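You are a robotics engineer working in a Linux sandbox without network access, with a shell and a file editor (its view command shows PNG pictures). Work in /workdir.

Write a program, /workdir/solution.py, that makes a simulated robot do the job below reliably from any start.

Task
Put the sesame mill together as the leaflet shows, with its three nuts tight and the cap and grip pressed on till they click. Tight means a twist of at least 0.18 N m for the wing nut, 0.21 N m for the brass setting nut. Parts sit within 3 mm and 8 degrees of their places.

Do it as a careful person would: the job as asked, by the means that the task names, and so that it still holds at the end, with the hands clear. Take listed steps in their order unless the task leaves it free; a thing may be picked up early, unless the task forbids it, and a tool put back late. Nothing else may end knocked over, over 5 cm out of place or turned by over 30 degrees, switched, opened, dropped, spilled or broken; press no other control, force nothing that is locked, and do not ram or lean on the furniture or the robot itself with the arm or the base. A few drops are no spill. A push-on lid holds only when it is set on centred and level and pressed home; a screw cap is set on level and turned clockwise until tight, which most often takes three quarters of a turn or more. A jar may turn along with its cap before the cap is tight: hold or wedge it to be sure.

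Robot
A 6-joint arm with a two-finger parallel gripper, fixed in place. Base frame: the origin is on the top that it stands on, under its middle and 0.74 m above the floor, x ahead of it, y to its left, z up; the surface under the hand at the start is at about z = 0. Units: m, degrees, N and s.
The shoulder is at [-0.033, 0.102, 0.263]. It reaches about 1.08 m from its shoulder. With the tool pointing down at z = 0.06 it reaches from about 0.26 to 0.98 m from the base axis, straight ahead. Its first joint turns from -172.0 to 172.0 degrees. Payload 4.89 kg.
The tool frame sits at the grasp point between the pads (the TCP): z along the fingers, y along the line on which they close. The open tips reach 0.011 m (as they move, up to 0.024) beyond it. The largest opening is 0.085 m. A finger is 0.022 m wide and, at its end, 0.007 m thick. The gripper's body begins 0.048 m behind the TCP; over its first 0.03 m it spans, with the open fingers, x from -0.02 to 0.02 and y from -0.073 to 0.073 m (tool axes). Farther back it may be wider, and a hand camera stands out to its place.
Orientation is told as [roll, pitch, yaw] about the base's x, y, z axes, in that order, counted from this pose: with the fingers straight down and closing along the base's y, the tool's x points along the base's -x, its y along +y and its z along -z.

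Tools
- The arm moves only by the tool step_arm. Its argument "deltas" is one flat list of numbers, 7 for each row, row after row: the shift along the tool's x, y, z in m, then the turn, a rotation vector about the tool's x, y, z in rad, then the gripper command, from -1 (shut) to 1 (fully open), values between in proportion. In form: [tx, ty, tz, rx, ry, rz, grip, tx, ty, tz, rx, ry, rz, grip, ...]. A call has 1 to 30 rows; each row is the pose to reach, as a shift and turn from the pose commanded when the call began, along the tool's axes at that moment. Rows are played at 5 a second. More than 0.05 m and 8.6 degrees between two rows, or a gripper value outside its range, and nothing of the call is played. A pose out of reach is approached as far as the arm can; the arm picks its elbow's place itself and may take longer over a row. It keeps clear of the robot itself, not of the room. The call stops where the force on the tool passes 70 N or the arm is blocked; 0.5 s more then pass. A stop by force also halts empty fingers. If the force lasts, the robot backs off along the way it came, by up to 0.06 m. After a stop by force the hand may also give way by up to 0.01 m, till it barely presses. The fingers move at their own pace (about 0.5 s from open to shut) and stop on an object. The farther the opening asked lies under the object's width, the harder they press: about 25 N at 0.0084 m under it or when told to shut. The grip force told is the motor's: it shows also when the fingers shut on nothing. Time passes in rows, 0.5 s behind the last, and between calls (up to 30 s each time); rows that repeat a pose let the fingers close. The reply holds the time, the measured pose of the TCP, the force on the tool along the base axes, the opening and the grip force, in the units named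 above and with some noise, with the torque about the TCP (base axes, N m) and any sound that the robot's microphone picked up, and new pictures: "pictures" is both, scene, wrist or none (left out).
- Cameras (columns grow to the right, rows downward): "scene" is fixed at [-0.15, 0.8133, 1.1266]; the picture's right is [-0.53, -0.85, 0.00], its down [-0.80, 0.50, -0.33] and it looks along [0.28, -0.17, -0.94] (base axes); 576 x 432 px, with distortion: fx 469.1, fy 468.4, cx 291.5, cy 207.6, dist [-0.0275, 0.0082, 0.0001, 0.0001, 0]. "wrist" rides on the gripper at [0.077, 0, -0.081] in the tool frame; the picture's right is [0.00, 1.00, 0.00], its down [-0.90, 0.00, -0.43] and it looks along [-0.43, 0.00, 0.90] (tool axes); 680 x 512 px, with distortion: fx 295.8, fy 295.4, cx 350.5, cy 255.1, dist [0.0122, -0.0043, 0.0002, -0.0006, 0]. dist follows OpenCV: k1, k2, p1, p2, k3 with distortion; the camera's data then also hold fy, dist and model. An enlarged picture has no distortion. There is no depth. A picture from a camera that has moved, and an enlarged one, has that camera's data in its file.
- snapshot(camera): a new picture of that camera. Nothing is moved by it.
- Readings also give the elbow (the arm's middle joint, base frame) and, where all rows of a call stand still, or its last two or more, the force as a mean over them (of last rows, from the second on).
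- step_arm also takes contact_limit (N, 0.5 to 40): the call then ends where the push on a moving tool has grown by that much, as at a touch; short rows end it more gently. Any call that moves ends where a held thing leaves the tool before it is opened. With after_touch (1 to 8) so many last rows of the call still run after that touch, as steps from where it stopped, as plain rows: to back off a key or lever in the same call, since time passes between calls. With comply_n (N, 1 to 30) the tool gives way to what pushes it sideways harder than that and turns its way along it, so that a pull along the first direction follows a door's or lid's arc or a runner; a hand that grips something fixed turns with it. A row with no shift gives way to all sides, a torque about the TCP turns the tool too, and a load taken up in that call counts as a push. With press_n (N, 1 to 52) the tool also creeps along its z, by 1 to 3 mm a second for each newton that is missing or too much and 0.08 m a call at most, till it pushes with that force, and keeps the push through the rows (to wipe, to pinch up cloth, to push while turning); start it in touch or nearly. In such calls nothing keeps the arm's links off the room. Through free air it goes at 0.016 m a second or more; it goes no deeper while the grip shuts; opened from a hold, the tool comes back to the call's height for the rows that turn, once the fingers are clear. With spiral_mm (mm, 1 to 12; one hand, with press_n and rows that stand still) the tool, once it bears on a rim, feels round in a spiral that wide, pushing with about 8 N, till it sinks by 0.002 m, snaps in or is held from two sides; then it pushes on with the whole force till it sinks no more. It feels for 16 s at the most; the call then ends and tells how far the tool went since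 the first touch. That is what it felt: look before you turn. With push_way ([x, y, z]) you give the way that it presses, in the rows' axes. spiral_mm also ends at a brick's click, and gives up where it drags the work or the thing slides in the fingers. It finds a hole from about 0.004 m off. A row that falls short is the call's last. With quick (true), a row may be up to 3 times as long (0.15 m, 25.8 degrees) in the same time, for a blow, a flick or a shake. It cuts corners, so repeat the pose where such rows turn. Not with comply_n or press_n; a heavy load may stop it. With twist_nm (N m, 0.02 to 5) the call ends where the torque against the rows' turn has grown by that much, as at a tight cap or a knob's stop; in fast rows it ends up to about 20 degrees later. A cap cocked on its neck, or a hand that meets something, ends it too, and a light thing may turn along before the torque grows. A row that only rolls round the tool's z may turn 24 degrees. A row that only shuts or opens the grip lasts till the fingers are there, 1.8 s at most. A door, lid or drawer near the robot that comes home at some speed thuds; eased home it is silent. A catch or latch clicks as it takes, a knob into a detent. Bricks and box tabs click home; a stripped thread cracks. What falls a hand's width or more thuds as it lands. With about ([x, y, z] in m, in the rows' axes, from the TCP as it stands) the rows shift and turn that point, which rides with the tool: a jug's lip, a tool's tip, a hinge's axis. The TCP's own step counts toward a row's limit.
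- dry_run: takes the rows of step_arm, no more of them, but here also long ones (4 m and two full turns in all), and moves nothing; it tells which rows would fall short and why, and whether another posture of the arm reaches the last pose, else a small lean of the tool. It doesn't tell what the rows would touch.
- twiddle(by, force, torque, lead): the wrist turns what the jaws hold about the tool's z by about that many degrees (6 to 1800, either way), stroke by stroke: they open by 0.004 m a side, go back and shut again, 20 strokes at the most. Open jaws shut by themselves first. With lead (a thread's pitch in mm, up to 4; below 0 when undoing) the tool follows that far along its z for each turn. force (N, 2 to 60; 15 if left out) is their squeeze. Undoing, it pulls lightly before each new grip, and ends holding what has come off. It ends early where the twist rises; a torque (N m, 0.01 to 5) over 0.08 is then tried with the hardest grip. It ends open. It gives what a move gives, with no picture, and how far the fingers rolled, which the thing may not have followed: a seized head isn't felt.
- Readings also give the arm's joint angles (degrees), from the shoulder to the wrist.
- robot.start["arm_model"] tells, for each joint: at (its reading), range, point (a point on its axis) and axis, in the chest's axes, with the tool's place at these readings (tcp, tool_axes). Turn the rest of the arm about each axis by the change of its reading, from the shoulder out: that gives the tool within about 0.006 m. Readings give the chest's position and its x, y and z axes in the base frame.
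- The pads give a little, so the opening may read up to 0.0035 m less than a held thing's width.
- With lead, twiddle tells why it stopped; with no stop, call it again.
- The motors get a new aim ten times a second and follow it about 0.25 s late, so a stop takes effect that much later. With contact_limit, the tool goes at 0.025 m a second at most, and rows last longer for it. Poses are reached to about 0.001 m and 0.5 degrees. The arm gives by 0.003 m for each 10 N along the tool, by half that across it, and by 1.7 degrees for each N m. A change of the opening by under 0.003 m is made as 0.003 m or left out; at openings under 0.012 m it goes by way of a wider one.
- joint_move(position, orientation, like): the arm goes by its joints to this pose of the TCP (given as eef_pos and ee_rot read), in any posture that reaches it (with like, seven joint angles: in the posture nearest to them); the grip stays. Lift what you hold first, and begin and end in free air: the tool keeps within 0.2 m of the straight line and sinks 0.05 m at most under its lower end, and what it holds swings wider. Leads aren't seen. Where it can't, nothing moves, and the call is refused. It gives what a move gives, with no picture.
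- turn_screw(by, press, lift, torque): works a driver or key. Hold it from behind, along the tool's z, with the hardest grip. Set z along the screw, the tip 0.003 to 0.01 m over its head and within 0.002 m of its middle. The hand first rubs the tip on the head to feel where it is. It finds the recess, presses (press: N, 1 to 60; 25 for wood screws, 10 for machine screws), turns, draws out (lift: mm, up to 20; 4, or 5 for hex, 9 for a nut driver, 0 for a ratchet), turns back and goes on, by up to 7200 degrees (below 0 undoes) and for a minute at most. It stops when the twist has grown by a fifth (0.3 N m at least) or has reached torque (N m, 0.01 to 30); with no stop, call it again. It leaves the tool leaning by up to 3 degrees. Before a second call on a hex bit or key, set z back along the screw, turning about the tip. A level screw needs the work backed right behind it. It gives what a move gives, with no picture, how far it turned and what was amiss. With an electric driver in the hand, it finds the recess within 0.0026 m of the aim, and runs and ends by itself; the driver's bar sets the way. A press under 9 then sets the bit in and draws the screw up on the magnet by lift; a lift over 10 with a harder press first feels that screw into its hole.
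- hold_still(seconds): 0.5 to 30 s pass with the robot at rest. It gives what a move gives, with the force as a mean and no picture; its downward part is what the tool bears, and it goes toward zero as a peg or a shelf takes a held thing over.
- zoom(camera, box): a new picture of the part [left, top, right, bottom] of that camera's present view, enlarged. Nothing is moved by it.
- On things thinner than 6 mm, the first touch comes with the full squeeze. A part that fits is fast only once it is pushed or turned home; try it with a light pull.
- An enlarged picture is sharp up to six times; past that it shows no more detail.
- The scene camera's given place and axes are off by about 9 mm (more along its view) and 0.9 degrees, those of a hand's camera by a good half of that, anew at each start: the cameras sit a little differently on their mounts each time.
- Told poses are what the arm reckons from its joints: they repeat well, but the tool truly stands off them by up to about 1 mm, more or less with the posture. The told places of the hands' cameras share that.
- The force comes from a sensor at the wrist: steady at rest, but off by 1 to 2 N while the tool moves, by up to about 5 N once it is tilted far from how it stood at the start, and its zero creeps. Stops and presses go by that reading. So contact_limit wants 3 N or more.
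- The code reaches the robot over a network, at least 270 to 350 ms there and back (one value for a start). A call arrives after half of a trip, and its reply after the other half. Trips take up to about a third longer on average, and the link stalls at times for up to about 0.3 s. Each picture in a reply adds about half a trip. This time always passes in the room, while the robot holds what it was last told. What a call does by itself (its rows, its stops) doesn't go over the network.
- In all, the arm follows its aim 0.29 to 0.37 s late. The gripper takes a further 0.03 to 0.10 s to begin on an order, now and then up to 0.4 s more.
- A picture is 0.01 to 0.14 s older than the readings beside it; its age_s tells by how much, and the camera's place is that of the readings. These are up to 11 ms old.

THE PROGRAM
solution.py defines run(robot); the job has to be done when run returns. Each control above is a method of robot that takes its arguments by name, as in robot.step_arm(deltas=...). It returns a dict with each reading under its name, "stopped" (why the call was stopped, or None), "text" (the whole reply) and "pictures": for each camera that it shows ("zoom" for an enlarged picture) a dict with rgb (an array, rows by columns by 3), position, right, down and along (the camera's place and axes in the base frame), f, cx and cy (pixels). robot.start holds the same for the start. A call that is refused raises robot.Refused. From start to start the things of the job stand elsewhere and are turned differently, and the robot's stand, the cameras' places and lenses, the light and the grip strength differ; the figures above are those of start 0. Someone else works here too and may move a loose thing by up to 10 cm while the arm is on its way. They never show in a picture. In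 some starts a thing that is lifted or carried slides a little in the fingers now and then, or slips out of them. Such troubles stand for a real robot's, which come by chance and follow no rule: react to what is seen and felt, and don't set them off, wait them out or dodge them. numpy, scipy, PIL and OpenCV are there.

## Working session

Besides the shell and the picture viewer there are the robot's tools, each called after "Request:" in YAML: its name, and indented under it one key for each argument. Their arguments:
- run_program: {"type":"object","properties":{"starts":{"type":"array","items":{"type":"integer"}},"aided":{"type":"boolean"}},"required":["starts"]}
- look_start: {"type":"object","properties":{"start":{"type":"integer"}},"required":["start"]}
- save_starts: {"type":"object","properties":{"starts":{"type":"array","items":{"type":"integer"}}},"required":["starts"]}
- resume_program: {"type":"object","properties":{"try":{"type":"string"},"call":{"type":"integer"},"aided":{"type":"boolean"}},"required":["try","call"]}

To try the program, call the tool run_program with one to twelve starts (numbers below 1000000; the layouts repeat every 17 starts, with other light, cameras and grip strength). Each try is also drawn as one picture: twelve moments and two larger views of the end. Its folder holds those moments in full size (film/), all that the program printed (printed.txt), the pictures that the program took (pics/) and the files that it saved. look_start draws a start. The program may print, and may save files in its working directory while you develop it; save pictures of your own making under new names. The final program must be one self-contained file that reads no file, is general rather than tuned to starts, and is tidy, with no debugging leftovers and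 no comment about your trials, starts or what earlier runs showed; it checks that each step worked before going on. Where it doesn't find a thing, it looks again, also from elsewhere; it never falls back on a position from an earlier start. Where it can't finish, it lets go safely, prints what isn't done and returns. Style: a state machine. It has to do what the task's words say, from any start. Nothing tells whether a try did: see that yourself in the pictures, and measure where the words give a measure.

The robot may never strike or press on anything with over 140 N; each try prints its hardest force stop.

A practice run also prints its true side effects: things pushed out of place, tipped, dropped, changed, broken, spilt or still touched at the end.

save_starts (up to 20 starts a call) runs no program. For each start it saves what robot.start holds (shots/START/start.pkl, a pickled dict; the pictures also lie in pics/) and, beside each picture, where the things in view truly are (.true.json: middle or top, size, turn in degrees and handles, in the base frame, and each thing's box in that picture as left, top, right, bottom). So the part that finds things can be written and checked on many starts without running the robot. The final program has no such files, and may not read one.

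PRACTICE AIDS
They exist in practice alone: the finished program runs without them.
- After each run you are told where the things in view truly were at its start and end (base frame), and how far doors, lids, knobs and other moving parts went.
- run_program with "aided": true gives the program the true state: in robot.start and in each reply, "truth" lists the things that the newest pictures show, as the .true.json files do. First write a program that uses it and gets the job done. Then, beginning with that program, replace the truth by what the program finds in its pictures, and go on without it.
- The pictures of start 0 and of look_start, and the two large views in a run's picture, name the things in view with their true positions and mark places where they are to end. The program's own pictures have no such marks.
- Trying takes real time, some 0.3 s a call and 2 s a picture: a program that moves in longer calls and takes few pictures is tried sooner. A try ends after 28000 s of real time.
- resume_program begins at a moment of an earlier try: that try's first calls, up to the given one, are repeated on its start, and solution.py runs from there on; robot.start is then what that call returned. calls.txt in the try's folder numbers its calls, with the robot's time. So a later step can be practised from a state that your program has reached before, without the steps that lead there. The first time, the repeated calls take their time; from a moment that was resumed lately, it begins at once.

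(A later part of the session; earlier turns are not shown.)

```bash
cd /workdir; cat rep.py | head -30; python3 rep.py runs/030_* 2>&1 | cut -c1-260 | head -70
```

```text
"""compact report of runs: python3 rep.py runs/024_*"""
import sys,re,os,glob
for r in sys.argv[1:]:
    L=open(r+'/log.txt').read().split('\n'); st=sorted(glob.glob(r+'/st/*.pkl'),key=os.path.getmtime)
    print('==',r,'real %.0f min'%((os.path.getmtime(st[-1])-os.path.getmtime(st[0]))/60))
    rows={}
    for l in L:
        m=re.match(r'(\d+)\s+(confirm|inspect|seated|crank) (.*?) \[(.*?)\] ([\d.]+)',l)
        if m:
            n=[float(x) for x in m[4].split()]; sh=float(m[5]); tag=m[2]
            odd=sh<.58 or (tag=='confirm' and max(abs(n[0]),abs(n[1]))>1.6) or (tag=='inspect' and (abs(n[0])>.85 or abs(n[1])>.7 or abs(n[3])>2)) or (tag=='seated' and abs(n[2])>1.8 and not('nut' in m[3] and 5<n[2]<9.2)) or tag=='crank'
            if odd: print(' ',l[:190])
        elif re.match(r'\d+\s+found',l):
            m=re.search(r' ([\d.]+)/([\d.]+)\[',l)
            if not m or float(m[2])<.64: print(' ',l[:120])
        elif 'tighten' in l and 'STATE' not in l:
            v=[float(x) for x in l[l.index('[')+1:l.index(']')].split()]; print(' ',l[:l.index('[')],len(v),'steps, first peak %.2f, last %.2f'%(max(v[:8]),v[-1]),l[l.index(']')+1:])
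        elif 'STATE' in l:
            if re.search('recover|give_up|STATE find ',l): print(' ',l)
        elif l.strip() and not re.search('heard: snap$|the tool went since|sank and bears',l) or 'spiral' in l: print(' ',l[:200])
== runs/030_start0 real 31 min
  60   confirm drawer [ 3.15  6.22 -0.  ] 0.11 | est [306.8 443.5  17. ] true [371 430  17] t0 y-72.0 z[0.0, 0.034]
  60 STATE recover drawer t=122
  64 STATE find drawer t=129
  74   found drawer 0.29/0.50[370. 431.  17.]t0 0.28/0.58[370. 430.  17.]t180 0.08/0.33[373. 422.  26.]t90
  74   examine drawer [0.29 0.36] 0.5 | est [369.9 430.6  17. ] true [371 430  17] t0 y-72.0 z[0.0, 0.034]
  82   inspect drawer [-0.64  0.24  0.37  0.22  0.44] 0.55 | est [130.  600.7  45.3] true [132 600  45] t0 y-90.0 z[0.028, 0.062]
  96   seated drawer [-1.6   0.    0.06 -0.39] 0.57 | est [235.  600.6  25. ] true [239 600  25] t0 y-90.0 z[0.008, 0.042]
  165   seated housing [-0.09 -0.07  0.25  0.16] 0.56 | est [248.6 600.5  76.2] true [250 600  76] t0 y90.0 z[0.054, 0.098]
  292   tighten first wing nut 13 74.0  9 steps, first peak 0.30, last 0.36  13.6
  389   tighten second wing nut 13 74.0  10 steps, first peak 0.25, last 0.35  13.6
  402   inspect hopper [-0.07  1.11 -0.03 -0.37 -0.  ] 0.7 | est [248.  600.7 188.7] true [250 600 189] t0 y-97.0 z[0.173, 0.205]
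  405   spiral hopper -0.7 ['the tool went since the first touch: [-0.0008, -0.0049, -0.0023]']
  423   spiral crank -1.6 ['the tool went since the first touch: [-0.0001, -0.0015, -0.0005]', 'stopped in row 2: it sank and bears again, or is held from two sides; the commanded pose is now the measur
  429   seated crank [-0.07 -0.01  0.41 -0.2 ] 0.56 | est [249.1 565.9 133.2] true [251 565 132] t4 y-89.0 z[0.117, 0.148]
  511   tighten brass setting nut 8 142.2  6 steps, first peak 0.35, last 0.35  31.6
  538   press axle cap 19 1 175.4
  544   crank crank [1.13 0.34 0.   0.08] 0.6 | est [249.8 566.6 134. ] true [251 566 134] t0 y-90.0 z[0.122, 0.146]
  547   confirm crank grip [-0.41 -0.69  0.  ] 0.53 | est [  9.3 448.8  17.5] true [ 11 449  18] t0 y-109.0 z[0.0, 0.036]
  552   inspect crank grip [-0.11  0.32  0.11 -0.39  0.  ] 0.52 | est [248.6 528.8 168.9] true [250 529 169] t0 y-124.0 z[0.151, 0.188]
  567   press crank grip 20 1 169.3
== runs/030_start16 real 32 min
  45   inspect drawer [ 0.62 -0.16 -0.5  -1.13  0.05] 0.48 | est [132.7 599.   43.9] true [133 599  42] t2 y-90.0 z[0.023, 0.061]
  127 STATE recover first spacer t=320
  131 STATE find first spacer t=327
  141   found first spacer 0.19/0.47[116. 207.   6.]t0 0.07/0.36[115. 207.   8.]t90 0.06/0.34[118. 207.   8.]t90
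  141   examine first spacer [0.19 0.35] 0.66 | est [114.6 208.5   9.3] true [115 208   6] t0 y-67.0 z[0.0, 0.012] [262 282   6] t0 y-96.0 z[0.0, 0.012]
  153   spiral first spacer 3.0 ['the tool went since the first touch: [-0.001, -0.0004, 0.0]', 'stopped in row 2: it sank and bears again, or is held from two sides; the commanded pose is now the measu
  155   spiral first spacer 2.8 ['the tool went since the first touch: [0.0002, 0.0009, -0.0003]', 'stopped in row 2: it sank and bears again, or is held from two sides; the commanded pose is now the me
  157   spiral first spacer 2.8 ['the tool went since the first touch: [0.0006, -0.001, -0.0002]', 'stopped in row 2: it sank and bears again, or is held from two sides; the commanded pose is now the me
  159   spiral first spacer 2.7 ['the tool went since the first touch: [-0.0003, 0.001, -0.0001]', 'stopped in row 2: it sank and bears again, or is held from two sides; the commanded pose is now the me
  160 STATE recover first spacer t=412
  237   tighten first wing nut 4 78.1  11 steps, first peak 0.07, last 0.07  13.700000000000001
  295   tighten first wing nut 14 74.0  9 steps, first peak 0.25, last 0.35  13.299999999999999
  392   tighten second wing nut 13 74.0  10 steps, first peak 0.22, last 0.34  13.700000000000001
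  423   spiral crank -2.2 ['the tool went since the first touch: [0.0002, -0.0006, -0.0071]', 'stopped in row 2: it sank and bears again, or is held from two sides; the commanded pose is now the measure
  429   seated crank [-0.04  0.18  0.91 -0.82] 0.54 | est [250.  564.8 132.5] true [251 565 132] t5 y-90.0 z[0.116, 0.148]
  508   tighten brass setting nut 8 142.2  4 steps, first peak 0.37, last 0.37  31.099999999999998
  535   press axle cap 25 1 175.4
  541   crank crank [ 0.81 -0.19  0.   -0.54] 0.62 | est [250.5 565.2 134. ] true [251 565 134] t0 y-90.0 z[0.122, 0.146]
  544   confirm crank grip [-1.2 -0.2  0. ] 0.55 | est [181.6 520.8  17.5] true [183 521  18] t0 y-128.0 z[0.0, 0.036]
  549   inspect crank grip [-0.05 -0.05  0.18 -0.41 -0.  ] 0.56 | est [249.4 527.5 168.3] true [250 528 168] t0 y-98.0 z[0.15, 0.187]
  556   seated crank grip [-0.07  0.21  1.03 -0.  ] 0.46 | est [249.4 527.8 152.5] true [250 528 153] t0 y-99.0 z[0.135, 0.171]
  560   press crank grip 7 1 169.7
  563   seated crank grip [-0.09  0.21 -0.03  0.  ] 0.56 | est [249.4 527.8 151.5] true [250 528 152] t0 y-99.0 z[0.134, 0.17]
== runs/030_start30 real 34 min
  59   seated drawer [-1.55 -0.01  0.04 -0.37] 0.55 | est [236.7 599.7  25. ] true [238 600  25] t0 y-90.0 z[0.008, 0.042]
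  63   confirm brass bush [-0.73  0.25 -0.  ] 0.57 | est [108.7 666.6   6.5] true [109 667   7] t0 y-95.0 z[0.0, 0.013]
  112 STATE recover housing t=266
  116 STATE find housing t=273
  127   examine housing [0.48 0.49] 0.73 | est [ 227.  1015.1   22. ] true [ 227 1015   22] t0 y-91.0 z[0.0, 0.044]
  139 STATE find housing t=349
  149   examine housing [0.49 0.5 ] 0.76 | est [ 80.6 830.   22. ] true [ 80 830  22] t0 y-120.0 z[0.0, 0.044]
  156     > step_arm stopped in row 1: the held thing left the tool; the commanded pose is now the measured one
  156 STATE recover housing t=397
  160 STATE find housing t=404
  170   examine housing [0.48 0.52] 0.74 | est [ 79.2 829.8  22. ] true [ 79 830  22] t0 y-124.0 z[0.0, 0.044]
  311   tighten first wing nut 13 74.2  10 steps, first peak 0.24, last 0.34  13.5
  380   tighten second wing nut 7 77.1  11 steps, first peak 0.06, last 0.02  13.5
  436   tighten second wing nut 14 74.1  22 steps, first peak 0.24, last 0.32  13.5
  448   inspect hopper [-0.11  0.09 -0.01 -0.1  -0.  ] 0.3 | est [250.4 599.  189.4] true [253 597 185] t1 y-73.0 z[0.167, 0.202]
  448 STATE recover hopper t=1178
  457 STATE find hopper t=1198
  467   examine hopper [0.63 0.63] 0.84 | est [136.8 800.8  16. ] true [137 801  16] t0 y122.0 z[0.0, 0.032]
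  582   tighten brass setting nut 8 142.5  6 steps, first peak 0.37, last 0.37  30.8
  612   press axle cap 27 1 175.2
  618   crank crank [ 0.95  0.31  0.   -0.05] 0.7 | est [251.2 565.7 134. ] true [250 566 134] t0 y-90.0 z[0.122, 0.146]
  621   confirm crank grip [-0.14 -1.    0.  ] 0.56 | est [111.3 445.   17.5] true [111 446  18] t0 y-68.0 z[0.0, 0.036]
  633   seated crank grip [-0.06  0.26  1.12 -0.  ] 0.56 | est [250.2 527.9 152.6] true [251 529 153] t0 y-75.0 z[0.135, 0.171]
  638   press crank grip 13 1 169.8
```

```bash
cd /workdir; ls; wc -l src/*; cat build.sh; ls runs | tail -20
```

```text
__pycache__
ba.py
build.sh
cal.py
core.py
dev_base.py
dev_drop.py
dev_probe.py
dev_reach.py
dev_survey.py
dev_turn.py
dev_x.py
dev_y.py
devlib.py
fit0.py
jt.py
lib0.py
mont.py
pics
rect.py
rep.py
runs
sheet.py
shots
solution.py
src
src_025
src_026
src_027
src_030
src_old1
start0
stats.py
sub.py
t1.py
t10.py
t11.py
t12.py
t13.py
t14.py
t15.py
t16.py
t17.py
t18.py
t19.py
t2.py
t20.py
t21.py
t22.py
t23.py
t24.py
t3.py
t4.py
t5.py
t6.py
t7.py
t8.py
t9.py
tmp
  412 src/a_geom.py
  305 src/b_vision.py
  238 src/c_arm.py
  265 src/d_scene.py
  184 src/e_parts.py
  196 src/f_hand.py
  109 src/g_fit.py
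  222 src/h_job.py
 1931 total
#!/bin/bash
# usage: build.sh [extra dev files]
cd /workdir; cat src/[a-h]_*.py > core.py; cat core.py "$@" > solution.py; python3 -m py_compile solution.py
029_start21
029_start23
029_start24
029_start25
029_start26
029_start27
029_start28
029_start29
030_start0
030_start16
030_start30
030_start31
030_start32
030_start33
030_start34
030_start35
030_start36
030_start39
030_start42
030_start5
```

```bash
cd /workdir; cat src/a_geom.py src/b_vision.py
```

```text
"""Puts the sesame mill together as its leaflet shows.

Lengths are in mm and angles in degrees. A pose is a 4 x 4 matrix in the robot's base frame.
"""
from contextlib import suppress
from functools import cached_property, lru_cache
from itertools import product
from typing import NamedTuple

import cv2
import numpy as np
from scipy.optimize import least_squares
from scipy.spatial.distance import cdist
from scipy.spatial.transform import Rotation

# ---------------------------------------------------------------- poses

UP = np.array([0.0, 0.0, 1.0])
FINGERS_DOWN = np.diag([-1.0, 1.0, -1.0, 1.0])


def shift(x=0.0, y=0.0, z=0.0):
    pose = np.eye(4)
    pose[:3, 3] = x, y, z
    return pose


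def turn(x=0.0, y=0.0, z=0.0):
    """The pose turned by this rotation vector."""
    pose = np.eye(4)
    pose[:3, :3] = cv2.Rodrigues(np.radians([x, y, z], dtype=float))[0]
    return pose


def upright(x, y, z=0.0, yaw=0.0):
    return shift(x, y, z) @ turn(z=yaw)


def raised(pose, height):
    return shift(z=height) @ pose


def turned_about(point, *vector):
    return shift(*point) @ turn(*vector) @ shift(*np.negative(point))


def inverse(pose):
    back = np.eye(4)
    back[:3, :3] = pose[:3, :3].T
    back[:3, 3] = -pose[:3, :3].T @ pose[:3, 3]
    return back


def carry(pose, points):
    return np.asarray(points, float) @ pose[:3, :3].T + pose[:3, 3]


def turn_vector(pose):
    return np.degrees(Rotation.from_matrix(pose[:3, :3]).as_rotvec())


def yaw_of(pose):
    return np.degrees(np.arctan2(pose[1, 0], pose[0, 0]))


def tilt_of(pose):
    return np.degrees(np.arccos(np.clip(pose[2, 2], -1, 1)))


def wrap(angle, period=360.0):
    return (angle + period / 2) % period - period / 2


def heading(angle):
    return np.array([np.cos(np.radians(angle)), np.sin(np.radians(angle)), 0.0])


def bearing(vector):
    return np.degrees(np.arctan2(vector[1], vector[0]))


def length(vector):
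    return np.linalg.norm(vector, axis=-1)


def apart(one, other):
    """Level distance between two poses."""
    return length(one[:2, 3] - other[:2, 3])


# ---------------------------------------------------------------- shapes

def oblong(x0, x1, y0, y1):
    return [(x0, y0), (x1, y0), (x1, y1), (x0, y1)]


def hexagon(across_flats):
    return [tuple(heading(30 + 60 * k)[:2] * across_flats / np.sqrt(3)) for k in range(6)]


class Shape:
    """A thing's solid, and the edges that show in a picture of it, in its own frame (z up from its foot).

    period is the turn about z after which it looks the same; 0 for a round thing.
    """

    def __init__(self, pitch, period=0):
        self.pitch, self.period = pitch, period
        self.points, self.tangents = np.zeros((0, 3)), np.zeros((0, 3))
        self.lathes, self.blocks, self.walls = [], [], []

    def _add(self, points, tangents):
        self.points, self.tangents = np.vstack([self.points, points]), np.vstack([self.tangents, tangents])
        return self

    def ring(self, radius, z, at=(0, 0), span=(0, 360)):
        count = max(int(np.radians(span[1] - span[0]) * radius / self.pitch), int((span[1] - span[0]) / 30), 2)
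        angle = np.radians(span[0] + (np.arange(count) + 0.5) * (span[1] - span[0]) / count)
        cos, sin = np.cos(angle), np.sin(angle)
        return self._add(np.c_[at[0] + radius * cos, at[1] + radius * sin, z + 0 * cos], np.c_[-sin, cos, 0 * cos])

    def line(self, start, end, weight=1):
        start, span = np.array(start, float), np.subtract(end, start)
        count = max(round(weight * length(span) / self.pitch), 2)
        along = (np.arange(count)[:, None] + 0.5) / count
        return self._add(start + span * along, np.tile(span / length(span), (count, 1)))

    def outline(self, corners, z):
        for start, end in zip(corners, corners[1:] + corners[:1]):
            self.line((*start, z), (*end, z))
        return self

    def lathe(self, profile, at=(0, 0), bore=0.0, silhouette=True):
        """A turned solid; profile lists (radius, z) from the foot up, bore is a radius or such a list."""
        radii, heights = np.array(profile, float).T
        bores = np.array([(bore, 0)] if np.isscalar(bore) else bore, float).T
        self.lathes.append((np.array(at, float), radii, heights, bores))
        for (r0, z0), (r1, z1) in zip(profile, profile[1:]):
            if silhouette and z1 - z0 > 1:
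                count = max(round((z1 - z0) / self.pitch), 2)
                for part in (np.arange(count) + 0.5) / count:
                    self.walls.append((*at, r0 + (r1 - r0) * part, z0 + (z1 - z0) * part, (r1 - r0) / (z1 - z0)))
        return self

    def block(self, x0, x1, y0, y1, z0, z1):
        self.blocks.append((np.array([x0 + x1, y0 + y1, z0 + z1]) / 2, np.abs([x1 - x0, y1 - y0, z1 - z0]) / 2))
        return self

    def contains(self, points, skin=0.0):
        """Which points lie in the solid, at least skin under its surface."""
        inside = np.zeros(points.shape[:-1], bool)
        z = points[..., 2]
        for at, radii, heights, bores in self.lathes:
            radius = np.hypot(points[..., 0] - at[0], points[..., 1] - at[1])
            bore = np.interp(z, bores[1], bores[0])
            inside |= ((z > heights[0] + skin) & (z < heights[-1] - skin)
                       & (radius < np.interp(z, heights, radii) - skin) & ((radius > bore + skin) | (bore == 0)))
        for middle, half in self.blocks:
            inside |= (np.abs(points - middle) < half - skin).all(-1)
        return inside

    def edges(self, eye):
        """Points and directions of the fixed edges, and of the round walls' outlines as seen from eye."""
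        if not self.walls:
            return self.points, self.tangents
        x, y, radius, z, slope = np.array(self.walls).T
        cos = (radius + slope * (eye[2] - z)) / np.maximum(np.hypot(eye[0] - x, eye[1] - y), 1e-6)
        shown = np.abs(cos) < 0.95
        points, tangents = [self.points], [self.tangents]
        for side in (-1, 1):
            angle = np.arctan2(eye[1] - y, eye[0] - x) + side * np.arccos(np.clip(cos, -1, 1))
            points.append(np.c_[x + radius * np.cos(angle), y + radius * np.sin(angle), z][shown])
            tangents.append(np.c_[slope * np.cos(angle), slope * np.sin(angle), np.ones_like(z)][shown])
        return np.vstack(points), np.vstack(tangents)

    def from_above(self, pose):
        """The edges that show from straight above in this pose and run about level, in the pose's outer frame."""
        up = pose[2, :3]
        points, tangents = self.edges(1e5 * up + 1)
        covered = self.contains(points[:, None] + np.arange(1, 70)[:, None] * up, 0.45).any(1)
        shown = ~covered & (np.abs(tangents @ up) < 0.6 * length(tangents)) & (carry(pose, points)[:, 2] > 2)
        level = tangents[shown] @ pose[:3, :3].T * (1, 1, 0)
        return carry(pose, points[shown]), level / length(level)[:, None]

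    @cached_property
    def whole(self):
        """The same shape, with those edges too that tell which way up it lies."""
        whole = Shape(self.pitch, self.period)
        whole.blocks = self.blocks
        for at, radii, heights, bores in self.lathes:
            whole.lathe(list(zip(radii, heights)), at, bores.T)
            for radius, z in ((radii[0], heights[0]), (radii[-1], heights[-1])):
                whole.ring(radius - 0.2, z, at)
                if np.interp(z, bores[1], bores[0]):
                    whole.ring(np.interp(z, bores[1], bores[0]) + 0.4, z, at)
        new = cdist(whole.points, self.points).min(1) > max(self.pitch, 3 if self.period else 0)
        whole.points, whole.tangents = whole.points[new], whole.tangents[new]
        return whole._add(self.points, self.tangents)

    @cached_property
    def bounds(self):
        corners = [middle + side * half for middle, half in self.blocks for side in (-1, 1)]
        for at, radii, heights, _ in self.lathes:
            corners += [(*(at - radii.max()), heights[0]), (*(at + radii.max()), heights[-1])]
        return np.min(corners, 0), np.max(corners, 0)

    @property
    def middle(self):
        return np.mean(self.bounds, 0)

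    @cached_property
    def cloud(self):
        """Points all over the surface, for measuring clearances."""
        points = []
        for at, radii, heights, _ in self.lathes:
            for z in np.linspace(heights[0], heights[-1], int((heights[-1] - heights[0]) / 6) + 2):
                radius = np.interp(z, heights, radii)
                angles = np.linspace(0, 360, max(int(1.3 * radius), 8), endpoint=False)
                points += [heading(angle) * radius + (*at, z) for angle in angles]
        for middle, half in self.blocks:
            axes = [np.linspace(-size, size, int(size / 3) + 2) for size in half]
            grid = np.stack(np.meshgrid(*axes), -1).reshape(-1, 3)
            points += list(grid[(np.abs(grid) > half - 1e-6).any(1)] + middle)
        return np.array(points)

    @cached_property
    def corners(self):
        """The eight corners of each block."""
        return np.array([middle + half * list(product((-1, 1), repeat=3)) for middle, half in self.blocks])

    @cached_property
    def body(self):
        """Points inside the solid."""
        axes = [np.linspace(low, high, 19) for low, high in zip(*self.bounds)]
        grid = np.stack(np.meshgrid(*axes), -1).reshape(-1, 3)
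        return grid[self.contains(grid, 1.0)]

    def distance(self, points):
        """Least distance from the points to the blocks of this shape; below 0 inside one."""
        least = np.inf
        for middle, half in self.blocks:
            out = np.abs(points - middle) - half
            least = np.min(length(np.maximum(out, 0)) + np.minimum(out.max(1), 0), initial=least)
        return least


# The mill's frame lies on the table under the axle; the drawer goes in along +x.
PLATE_TOP, DECK_TOP, STUD_TOP, AXLE_TOP = 8.0, 54.0, 90.0, 168.5
DECK_SIDE, STUD_OFFSET, CRANK_THROW = 82.0, 64.0, 72.0


def mill_shape():
    shape = Shape(3.0, 360)
    shape.block(-49.5, 58, -66, 66, 46, DECK_TOP).block(-33.5, 42, -DECK_SIDE, DECK_SIDE, 46, DECK_TOP)
    shape.block(-124, 64, -60, 60, 0, PLATE_TOP)
    shape.lathe([(4, DECK_TOP), (4, AXLE_TOP)], silhouette=False).ring(3.1, AXLE_TOP)
    shape.line((-49.3, -64, 53.6), (-49.3, 64, 53.6)).line((57.8, -64, 53.6), (57.8, 64, 53.6))
    shape.line((-123.8, -58, 7.7), (-123.8, 58, 7.7))
    for side in (-1, 1):
        shape.block(-48, 56, 27 * side, 42 * side, PLATE_TOP, 46)
        for x in (-33.5, 42):
            shape.lathe([(16, 46), (16, DECK_TOP)], at=(x, 66 * side), silhouette=False)
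        shape.lathe([(3, DECK_TOP), (3, STUD_TOP)], at=(0, STUD_OFFSET * side), silhouette=False)
        shape.ring(4.75, 53.4, at=(0, 19 * side)).ring(2.2, STUD_TOP, at=(0, STUD_OFFSET * side))
        shape.line((-32, 81.9 * side, 53.6), (40, 81.9 * side, 53.6))
        shape.line((-118, 59.8 * side, 7.7), (-55, 59.8 * side, 7.7))
    return shape


def ring_shape(radius, bore, height, pitch=1.2):
    shape = Shape(pitch).lathe([(radius, 0), (radius, height)], bore=bore)
    return shape.ring(radius - 0.2, height - 0.1).ring(bore + 0.5, height - 0.2).ring(radius - 0.1, 0.1)


def drawer_shape():
    """Its frame lies under the middle of the box, with the handle toward -x."""
    shape = Shape(2.5, 360).block(-48, 48, -26, 26, 0, 4).block(-72, -48, -7, 7, 10, 31)
    for side in (-1, 1):
        shape.block(-48, 48, 22 * side, 26 * side, 0, 34).block(44 * side, 48 * side, -26, 26, 0, 34)
        shape.line((-45, 25.6 * side, 33.4), (45, 25.6 * side, 33.4))
        shape.line((-41, 22.2 * side, 33.4), (41, 22.2 * side, 33.4))
        shape.line((47.6 * side, -23, 33.4), (47.6 * side, 23, 33.4))
        shape.line((44.2 * side, -19, 33.4), (44.2 * side, 19, 33.4))
        shape.line((-70, 6.7 * side, 30.5), (-50, 6.7 * side, 30.5), weight=3)
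        shape.line((-46, 25.8 * side, 0.3), (46, 25.8 * side, 0.3))
    shape.line((-71.6, -5, 30.5), (-71.6, 5, 30.5), weight=3)
    for side in (-1, 1):
        shape.whole.line((47.6 * side, -23, 0.3), (47.6 * side, 23, 0.3))
        shape.whole.line((-70, 6.7 * side, 10.5), (-50, 6.7 * side, 10.5))
        for x, y, low, high in ((-71.6, 6.7, 12, 29), (-47.6, 25.6, 2, 32), (47.6, 25.6, 2, 32)):
            shape.whole.line((x, y * side, low), (x, y * side, high))
    return shape


def disc_shape():
    """Its flats face along y; only its top is ribbed."""
    shape = Shape(1.8, 180).lathe([(25, 0), (25, 11.8)], bore=8.7, silhouette=False).ring(8.9, 11.8)
    for side in (-1, 1):
        shape.block(20 * side, 26 * side, -10, 10, 0, 11.8)
        shape.ring(27.8, 11.8, span=(90 + 90 * side - 60, 90 + 90 * side + 60))
        shape.line((-12, 24.9 * side, 11.8), (12, 24.9 * side, 11.8))
        for angle in (54, 126):
            shape.line(heading(angle) * 11 * side + 11.8 * UP, heading(angle) * 26 * side + 11.8 * UP)
    shape.whole = Shape(1.8, 180).lathe([(25, 0), (25, 12.8)], bore=8.7, silhouette=False)
    shape.whole.blocks, shape.whole.walls = shape.blocks, Shape(1.8).lathe([(27.8, 0), (27.8, 11.8)]).walls
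    shape.whole._add(np.vstack([shape.points, shape.points * (1, 1, 0)]), np.vstack([shape.tangents] * 2))
    for x, y in product((-12.3, 12.3), (-25, 25)):
        shape.whole.line((x, y, 1), (x, y, 11))
    for angle, half, edge in product(range(-45, 46, 15), (0, 180), (-0.65, 0.65)):
        shape.whole.line(*carry(turn(z=angle + half), [(13, edge, 12.2), (23, edge, 12.2)]))
    return shape


def runner_shape():
    """Two flats of its hexagon face along x."""
    shape = Shape(1.6, 60).lathe([(28, 0), (28, 12)]).lathe([(10, 12), (10, 54)])
    shape.lathe([(7, 54), (7, 67)], bore=4.4, silhouette=False)
    shape.ring(27.8, 11.9).ring(9.8, 53.9).ring(4.7, 66.9).outline(hexagon(13.7), 66.9)
    for k in range(6):
        shape.ring(3.7, 11.9, at=heading(60 * k)[:2] * 15)
    return shape


def housing_shape():
    """Its ears lie along x."""
    shape = Shape(2.5, 180).lathe([(35, 0), (35, 31)], bore=[(30, 26), (18, 26.1)])
    shape.lathe([(22, 31), (22, 44)], bore=18).ring(21.8, 43.9).ring(18.2, 43.9).ring(34.8, 30.8)
    for side in (-1, 1):
        shape.block(35 * side, 75 * side, -11, 11, 0, 8).ring(3.8, 7.8, at=(STUD_OFFSET * side, 0))
        shape.line((74.8 * side, -5, 7.8), (74.8 * side, 5, 7.8))
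        for edge in (-10.8, 10.8):
            shape.line((37 * side, edge, 7.8), (68 * side, edge, 7.8))
    for side, edge in product((-1, 1), (-10.8, 10.8)):
        shape.whole.line((37 * side, edge, 0.2), (68 * side, edge, 0.2))
    return shape


def wing_nut_shape():
    """Its wings lie along x."""
    shape = Shape(0.9, 180).lathe([(7, 0), (7, 11)], bore=3.3).ring(6.8, 11).ring(3.9, 11)
    for side in (-1, 1):
        shape.block(6 * side, 12 * side, -1.7, 1.7, 3, 11).block(11 * side, 17 * side, -1.7, 1.7, 9, 19)
        shape.outline(oblong(11.4 * side, 16.2 * side, -1.5, 1.5), 19)
        for edge in (-1.6, 1.6):
            shape.line((7.2 * side, edge, 11.6), (11.2 * side, edge, 18.6))
< truncated lines 346-440 >
...elf, picture, tool_position, gap, mount):
        self.rgb, self.gap, self.mount = picture['rgb'], gap, mount
        self.focal, self.centre = picture['f'], np.array([picture['cx'], picture['cy']])
        self.tool = camera_pose(picture) @ inverse(CAMERA_MOUNT)
        self.tool[:3, 3] = tool_position
        self.size = np.array(self.rgb.shape[1::-1])
        self.image = cv2.GaussianBlur(np.log(self.rgb.astype(np.float32) + 20), (0, 0), 0.8)
        self._fields = {}

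    @property
    def camera(self):
        return self.tool @ self.mount

    @cached_property
    def clear(self):
        """1 where the picture is not covered by the fingers."""
        clear = np.ones(self.rgb.shape[:2], np.float32)
        signs = np.array(list(product((-1, 1), repeat=3)))
        for middle, half in hand_shape(self.gap, whole=False).blocks:
            corners = self.project(carry(self.tool, middle + signs * (half + 1.5))).clip(-5000, 5000)
            cv2.fillConvexPoly(clear, cv2.convexHull(corners.astype(np.int32)), 0.0)
        return clear

    def project(self, points, mount=None):
        local = carry(inverse(self.tool @ (self.mount if mount is None else mount)), points)
        return local[..., :2] / np.maximum(local[..., 2:], 1.0) * self.focal + self.centre

    def scale(self, point):
        """Pixels to the mm at this point."""
        return self.focal / max(carry(inverse(self.camera), point)[2], 20.0)

    def frames(self, pixels, border=3):
        return ((pixels > border) & (pixels < self.size - 1 - border)).all(-1)

    def hidden(self, points, solids):
        """Which points lie out of the picture, or behind the fingers or one of the (shape, pose) solids."""
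        rays = self.camera[:3, 3] - points
        steps = np.r_[np.arange(1, 12), np.arange(12, 40, 2), np.arange(40, 260, 4)]
        steps = np.minimum(steps[None, :], 0.9 * length(rays)[:, None])
        samples = points[:, None] + (rays / length(rays)[:, None])[:, None] * steps[..., None]
        hidden = ~self.frames(self.project(points))
        for shape, pose in [(hand_shape(self.gap, whole=False), self.tool), *solids]:
            local = carry(inverse(pose), samples)
            low, high = shape.bounds
            near = ((local > low) & (local < high)).all(-1)
            inside = np.zeros_like(near)
            inside[near] = shape.contains(local[near], 0.45)
            hidden |= inside.any(1)
        return hidden

    def edges(self, shape, pose, solids=()):
        """The shape's edge points that show here (own frame), and their unit normals in the picture."""
        points, tangents = shape.edges(carry(inverse(pose), self.camera[:3, 3]))
        shown = ~self.hidden(carry(pose, points), [(shape, pose), *solids])
        points, tangents = points[shown], tangents[shown]
        along = self.project(carry(pose, points + 0.1 * tangents)) - self.project(carry(pose, points))
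        return points, along[:, ::-1] * (-1, 1) / (length(along)[:, None] + 1e-9)

    def field(self, blur):
        blur = round(max(blur, 0.5) * 2) / 2
        if blur not in self._fields:
            self._fields[blur] = edge_field(self.image, blur)
        return self._fields[blur]

    def nearest_edges(self, pixels, normals, reach):
        """For each pixel the best edge within reach along its normal: how far off it is, and its strength."""
        offsets = np.arange(-np.ceil(reach) - 1.5, np.ceil(reach) + 1.6, 0.5)
        along = normals[:, ::-1] * (-1, 1)
        grid = (pixels[:, None, None] + normals[:, None, None] * offsets[None, :, None, None]
                + along[:, None, None] * np.array([-1.5, 0, 1.5])[None, None, :, None])
        grid = grid.reshape(len(pixels), -1, 2).astype(np.float32)
        values = cv2.remap(self.image, grid[..., 0], grid[..., 1], cv2.INTER_CUBIC, borderMode=cv2.BORDER_REPLICATE)
        values = values.reshape(len(pixels), len(offsets), 3, 3).mean(2)
        slope = length(values[:, 2:] - values[:, :-2])
        before, here, after, offsets = slope[:, :-2], slope[:, 1:-1], slope[:, 2:], offsets[2:-2]
        peaks = np.where((here >= before) & (here > after), here, 0)
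        best = np.argmax(np.sqrt(peaks) * np.exp(-0.8 * (offsets / reach) ** 2), 1)
        rows = np.arange(len(pixels))
        a, b, c = before[rows, best], here[rows, best], after[rows, best]
        return offsets[best] + np.clip(0.25 * (a - c) / np.minimum(a - 2 * b + c, -1e-9), -0.5, 0.5), peaks[rows, best]

    def tints(self, points):
        """The tints at these points; not a number where the picture doesn't show them or is burnt out."""
        pixels = self.project(points)
        x, y = np.moveaxis(np.round(pixels).astype(int).clip(0, self.size - 1), -1, 0)
        logs = np.log(self.rgb[y, x] + 8.0)
        shown = self.frames(pixels) & (self.clear[y, x] > 0) & (self.rgb[y, x].max(-1) < 252)
        return np.where(shown[..., None], logs[..., ::2] - logs[..., 1:2], np.nan)


def median_tint(views, points, least=0.0):
    """The tint at these points; None unless the pictures show the least share of them."""
    tints = np.vstack([view.tints(points) for view in views])
    shown = ~np.isnan(tints[:, 0])
    return np.median(tints[shown], 0) if shown.mean() > least else None


def edge_field(image, blur):
    """For each pixel, how surely an edge runs there, times the cosine and sine of twice its normal's angle."""
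    dx = cv2.Sobel(image, cv2.CV_32F, 1, 0, scale=1 / 8)
    dy = cv2.Sobel(image, cv2.CV_32F, 0, 1, scale=1 / 8)
    xx, yy, xy = (np.einsum('ijk,ijk->ij', a, b) for a, b in ((dx, dx), (dy, dy), (dx, dy)))
    field = np.dstack([xx - yy, 2 * xy]) / (xx + yy + 0.05 ** 2)[..., None]
    return cv2.GaussianBlur(field, (0, 0), blur)


def doubled(normals):
    return np.c_[normals[:, 0] ** 2 - normals[:, 1] ** 2, 2 * normals[:, 0] * normals[:, 1]]


def scan(views, shape, pose, reach, turns=(0,), solids=(), axes=None):
    """The pose whose edges match best on a grid of shifts along two axes (level ones if left out) and of turns."""
    axes = np.eye(3)[:2] if axes is None else np.array(axes)
    step = max(reach / 16, 0.4)
    grid = np.arange(-reach, reach + step / 2, step)
    shifts = np.stack(np.meshgrid(grid, grid), -1).reshape(-1, 2) @ axes
    best, best_score = pose, -np.inf
    for angle in turns:
        turned, total, count = turned_about(pose[:3, 3], 0, 0, angle) @ pose, np.zeros(len(shifts)), 0
        for view in views:
            points, normals = view.edges(shape, turned, solids)
            pixels = view.project(carry(turned, points)[None] + shifts[:, None]).astype(np.float32)
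            if len(points):
                field = view.field(0.6 * step * view.scale(pose[:3, 3]))
                found = cv2.remap(field, pixels[..., 0], pixels[..., 1], cv2.INTER_LINEAR)
                total, count = total + np.einsum('ijk,jk->i', found, doubled(normals)), count + len(points)
        if total.max() / max(count, 30) > best_score:
            best, best_score = shift(*shifts[total.argmax()]) @ turned, total.max() / max(count, 30)
    return best


def edge_score(view, shape, pose, solids):
    """How well the shape's edges match the picture in this pose."""
    points, normals = view.edges(shape, pose, solids)
    x, y = np.round(view.project(carry(pose, points))).astype(int).T
    return np.sum(view.field(0.4 * view.scale(pose[:3, 3]))[y, x] * doubled(normals)) / max(len(points), 30)


def refine(views, shape, model, leeway, reaches=FINE_REACHES, solids=()):
    """Fits a model's numbers to the shape's edges, and tells the share of edge points that then lie on an edge.

    model(numbers) gives the shape's pose and the camera's mount (None: as it is); the numbers start at 0
    and are expected to stay within their leeway.
    """
    numbers, leeway, share = np.zeros(len(leeway)), np.array(leeway, float), 0.0
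    for reach in reaches:
        pose, mount = model(numbers)
        pairs, expected = [], 0
        for view in views:
            points, normals = view.edges(shape, pose, solids)
            if len(points):
                pixels, scale = view.project(carry(pose, points), mount), view.scale(pose[:3, 3])
                offsets, strength = view.nearest_edges(pixels, normals, max(reach * scale, 1.5))
                good, spread = strength > 0.025, max(reach * scale / 3, 0.5)
                targets = pixels + normals * offsets[:, None]
                pairs.append((view, points[good], targets[good], normals[good] / spread))
                expected += len(points)
        if sum(len(pair[1]) for pair in pairs) < 12:
            return numbers, 0.0

        def misses(trial):
            pose, mount = model(trial)
            return np.concatenate([((view.project(carry(pose, points), mount) - targets) * normals).sum(1)
                                   for view, points, targets, normals in pairs])

        def residuals(trial):
            miss = misses(trial)
            return np.r_[np.sign(miss) * np.sqrt(np.log1p(miss ** 2)), trial / leeway]

        numbers = least_squares(residuals, numbers, max_nfev=12, xtol=1e-4, ftol=1e-4).x
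        share = np.sum(np.abs(misses(numbers)) < 1.8) / expected
    return numbers, share


def yaw_period(shape, pose):
    """The turn about the vertical after which the shape looks the same in this pose; 0 if it always does."""
    return shape.period if abs(pose[2, 2]) > 0.97 else 360


def fit(views, shape, pose, reach, twist=0, solids=(), rise=0.01, sway=0.01):
    """Where a thing lies near pose, and how well it matches there.

    It is sought within reach and twist, and may stand higher or lower by about rise, and tilt by about sway.
    """
    period = yaw_period(shape, pose)
    pose = scan(views, shape, pose, reach, np.linspace(-twist, twist, twist + 1) if period else (0,), solids)

    def model(n):
        return shift(*n[:3]) @ turned_about(carry(pose, shape.middle), *n[3:]) @ pose, None

    leeway = 3, 3, rise, sway, sway, 10 if period else 0.01
    numbers, share = refine(views, shape, model, leeway, (5, 3.5, 2.3) * (sway > 1) + FINE_REACHES, solids)
    return model(numbers)[0], share


class Match(NamedTuple):
    """How well a thing in this pose fits some pictures: merit counts the strength of the edges as well."""
    pose: np.ndarray
    share: float
    merit: float


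def match(views, shape, pose, reach, solids, **leeway):
    pose, share = fit(views, shape, pose, reach, 4, solids, **leeway)
    return Match(pose, share, share * np.mean([edge_score(view, shape, pose, solids) for view in views]))


def best_first(matches):
    return sorted(matches, key=lambda found: -found.merit)


class Plan:
    """Pictures laid onto level planes, on a grid in the frame of origin, to search for a shape's level edges."""

    def __init__(self, views, origin, x_range, y_range, cell=1.0, margin=0.0):
        self.views, self.origin, self.cell = views, origin, cell
        self.xs, self.ys = (np.arange(low - margin, high + margin, cell) for low, high in (x_range, y_range))
        self.within = np.outer(self.ys == self.ys.clip(*y_range), self.xs == self.xs.clip(*x_range))
        self._layers = {}

    def free_cells(self, solids):
        """The cells within the ranges where none of the (shape, pose) solids stands."""
        covered, size = np.zeros(self.within.shape, np.uint8), round(9 / self.cell)
        for shape, pose in solids:
            points = carry(inverse(self.origin) @ pose, shape.cloud)
            cells = (points[np.abs(points[:, 2] - 16) < 15, :2] - (self.xs[0], self.ys[0])) / self.cell
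            for x, y in np.unique(np.round(cells).astype(int), axis=0):
                cv2.circle(covered, (int(x), int(y)), size // 4, 1, -1)
        covered = cv2.morphologyEx(covered, cv2.MORPH_CLOSE, np.ones((size, size)))
        outlines, _ = cv2.findContours(covered, cv2.RETR_EXTERNAL, cv2.CHAIN_APPROX_SIMPLE)
        return self.within & (cv2.drawContours(covered, outlines, -1, 1, -1) == 0)

    def warp(self, view, image, z):
        lens = np.array([[view.focal, 0, view.centre[0]], [0, view.focal, view.centre[1]], [0, 0, 1]])
        grid = np.array([[self.cell, 0, self.xs[0]], [0, self.cell, self.ys[0]], [0, 0, z], [0, 0, 1]])
        mapping = lens @ (inverse(view.camera) @ self.origin)[:3] @ grid
        return cv2.warpPerspective(image, mapping, (len(self.xs), len(self.ys)),
                                   flags=cv2.INTER_LINEAR | cv2.WARP_INVERSE_MAP)

    def layer(self, z):
        """The edge field at this height, as a mean over the pictures that show each cell."""
        if z not in self._layers:
            total, count = 0.0, 0.0
            for view in self.views:
                shown = cv2.erode(self.warp(view, view.clear, z), np.ones((5, 5))) > 0.99
                total = total + edge_field(self.warp(view, view.image, z), 0.7) * shown[..., None]
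                count = count + shown
            self._layers[z] = total / np.maximum(count, 1)[..., None].astype(np.float32)
        return self._layers[z]

    def matches(self, shape, rest, count, free=None):
        """The poses, rest shifted and turned level, where the shape's edges match best on the free cells."""
        rest = shift(*-carry(rest, shape.middle)[:2]) @ rest
        (points, tangents), period = shape.from_above(rest), yaw_period(shape, rest)
        radius = length(points[:, :2]).max()
        pool = int(np.clip(radius / self.cell / 14, 1, 8))
        cell, heights = self.cell * pool, 2 * np.round(points[:, 2] / 2)
        half, steps = int(radius / cell) + 2, int(np.ceil(np.radians(period) * radius / (1.5 * cell))) or 1
        layers = {z: np.pad(cv2.blur(self.layer(z), (pool | 1, pool | 1))[::pool, ::pool] * (pool | 1) ** 0.6,
                            ((half, half), (half, half), (0, 0))).transpose(2, 0, 1).copy() for z in set(heights)}
        xs, ys = self.xs[::pool], self.ys[::pool]
        best, best_yaw = np.full((len(ys), len(xs)), -1.0, np.float32), np.zeros((len(ys), len(xs)))
        for yaw in np.arange(steps) * period / steps:
            cells = np.round(carry(turn(z=yaw), points)[:, :2] / cell).astype(int) + half
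            score = np.zeros_like(best)
            for (x, y), z, weights in zip(cells, heights, -doubled(carry(turn(z=yaw), tangents)) / len(points)):
                for layer, weight in zip(layers[z], weights):
                    cv2.scaleAdd(layer[y:y + len(ys), x:x + len(xs)], weight, score, score)
            best_yaw[score > best] = yaw
            best = np.maximum(best, score)
        if free is not None:
            best[~free[::pool, ::pool]] = -1
        found = []
        while len(found) < count and best.max() > 0.03:
            y, x = np.unravel_index(best.argmax(), best.shape)
            found.append(self.origin @ upright(xs[x], ys[y], 0, best_yaw[y, x]) @ rest)
            cv2.circle(best, (int(x), int(y)), int(max(10, radius / 3) / cell), -1.0, -1)
        return found
```

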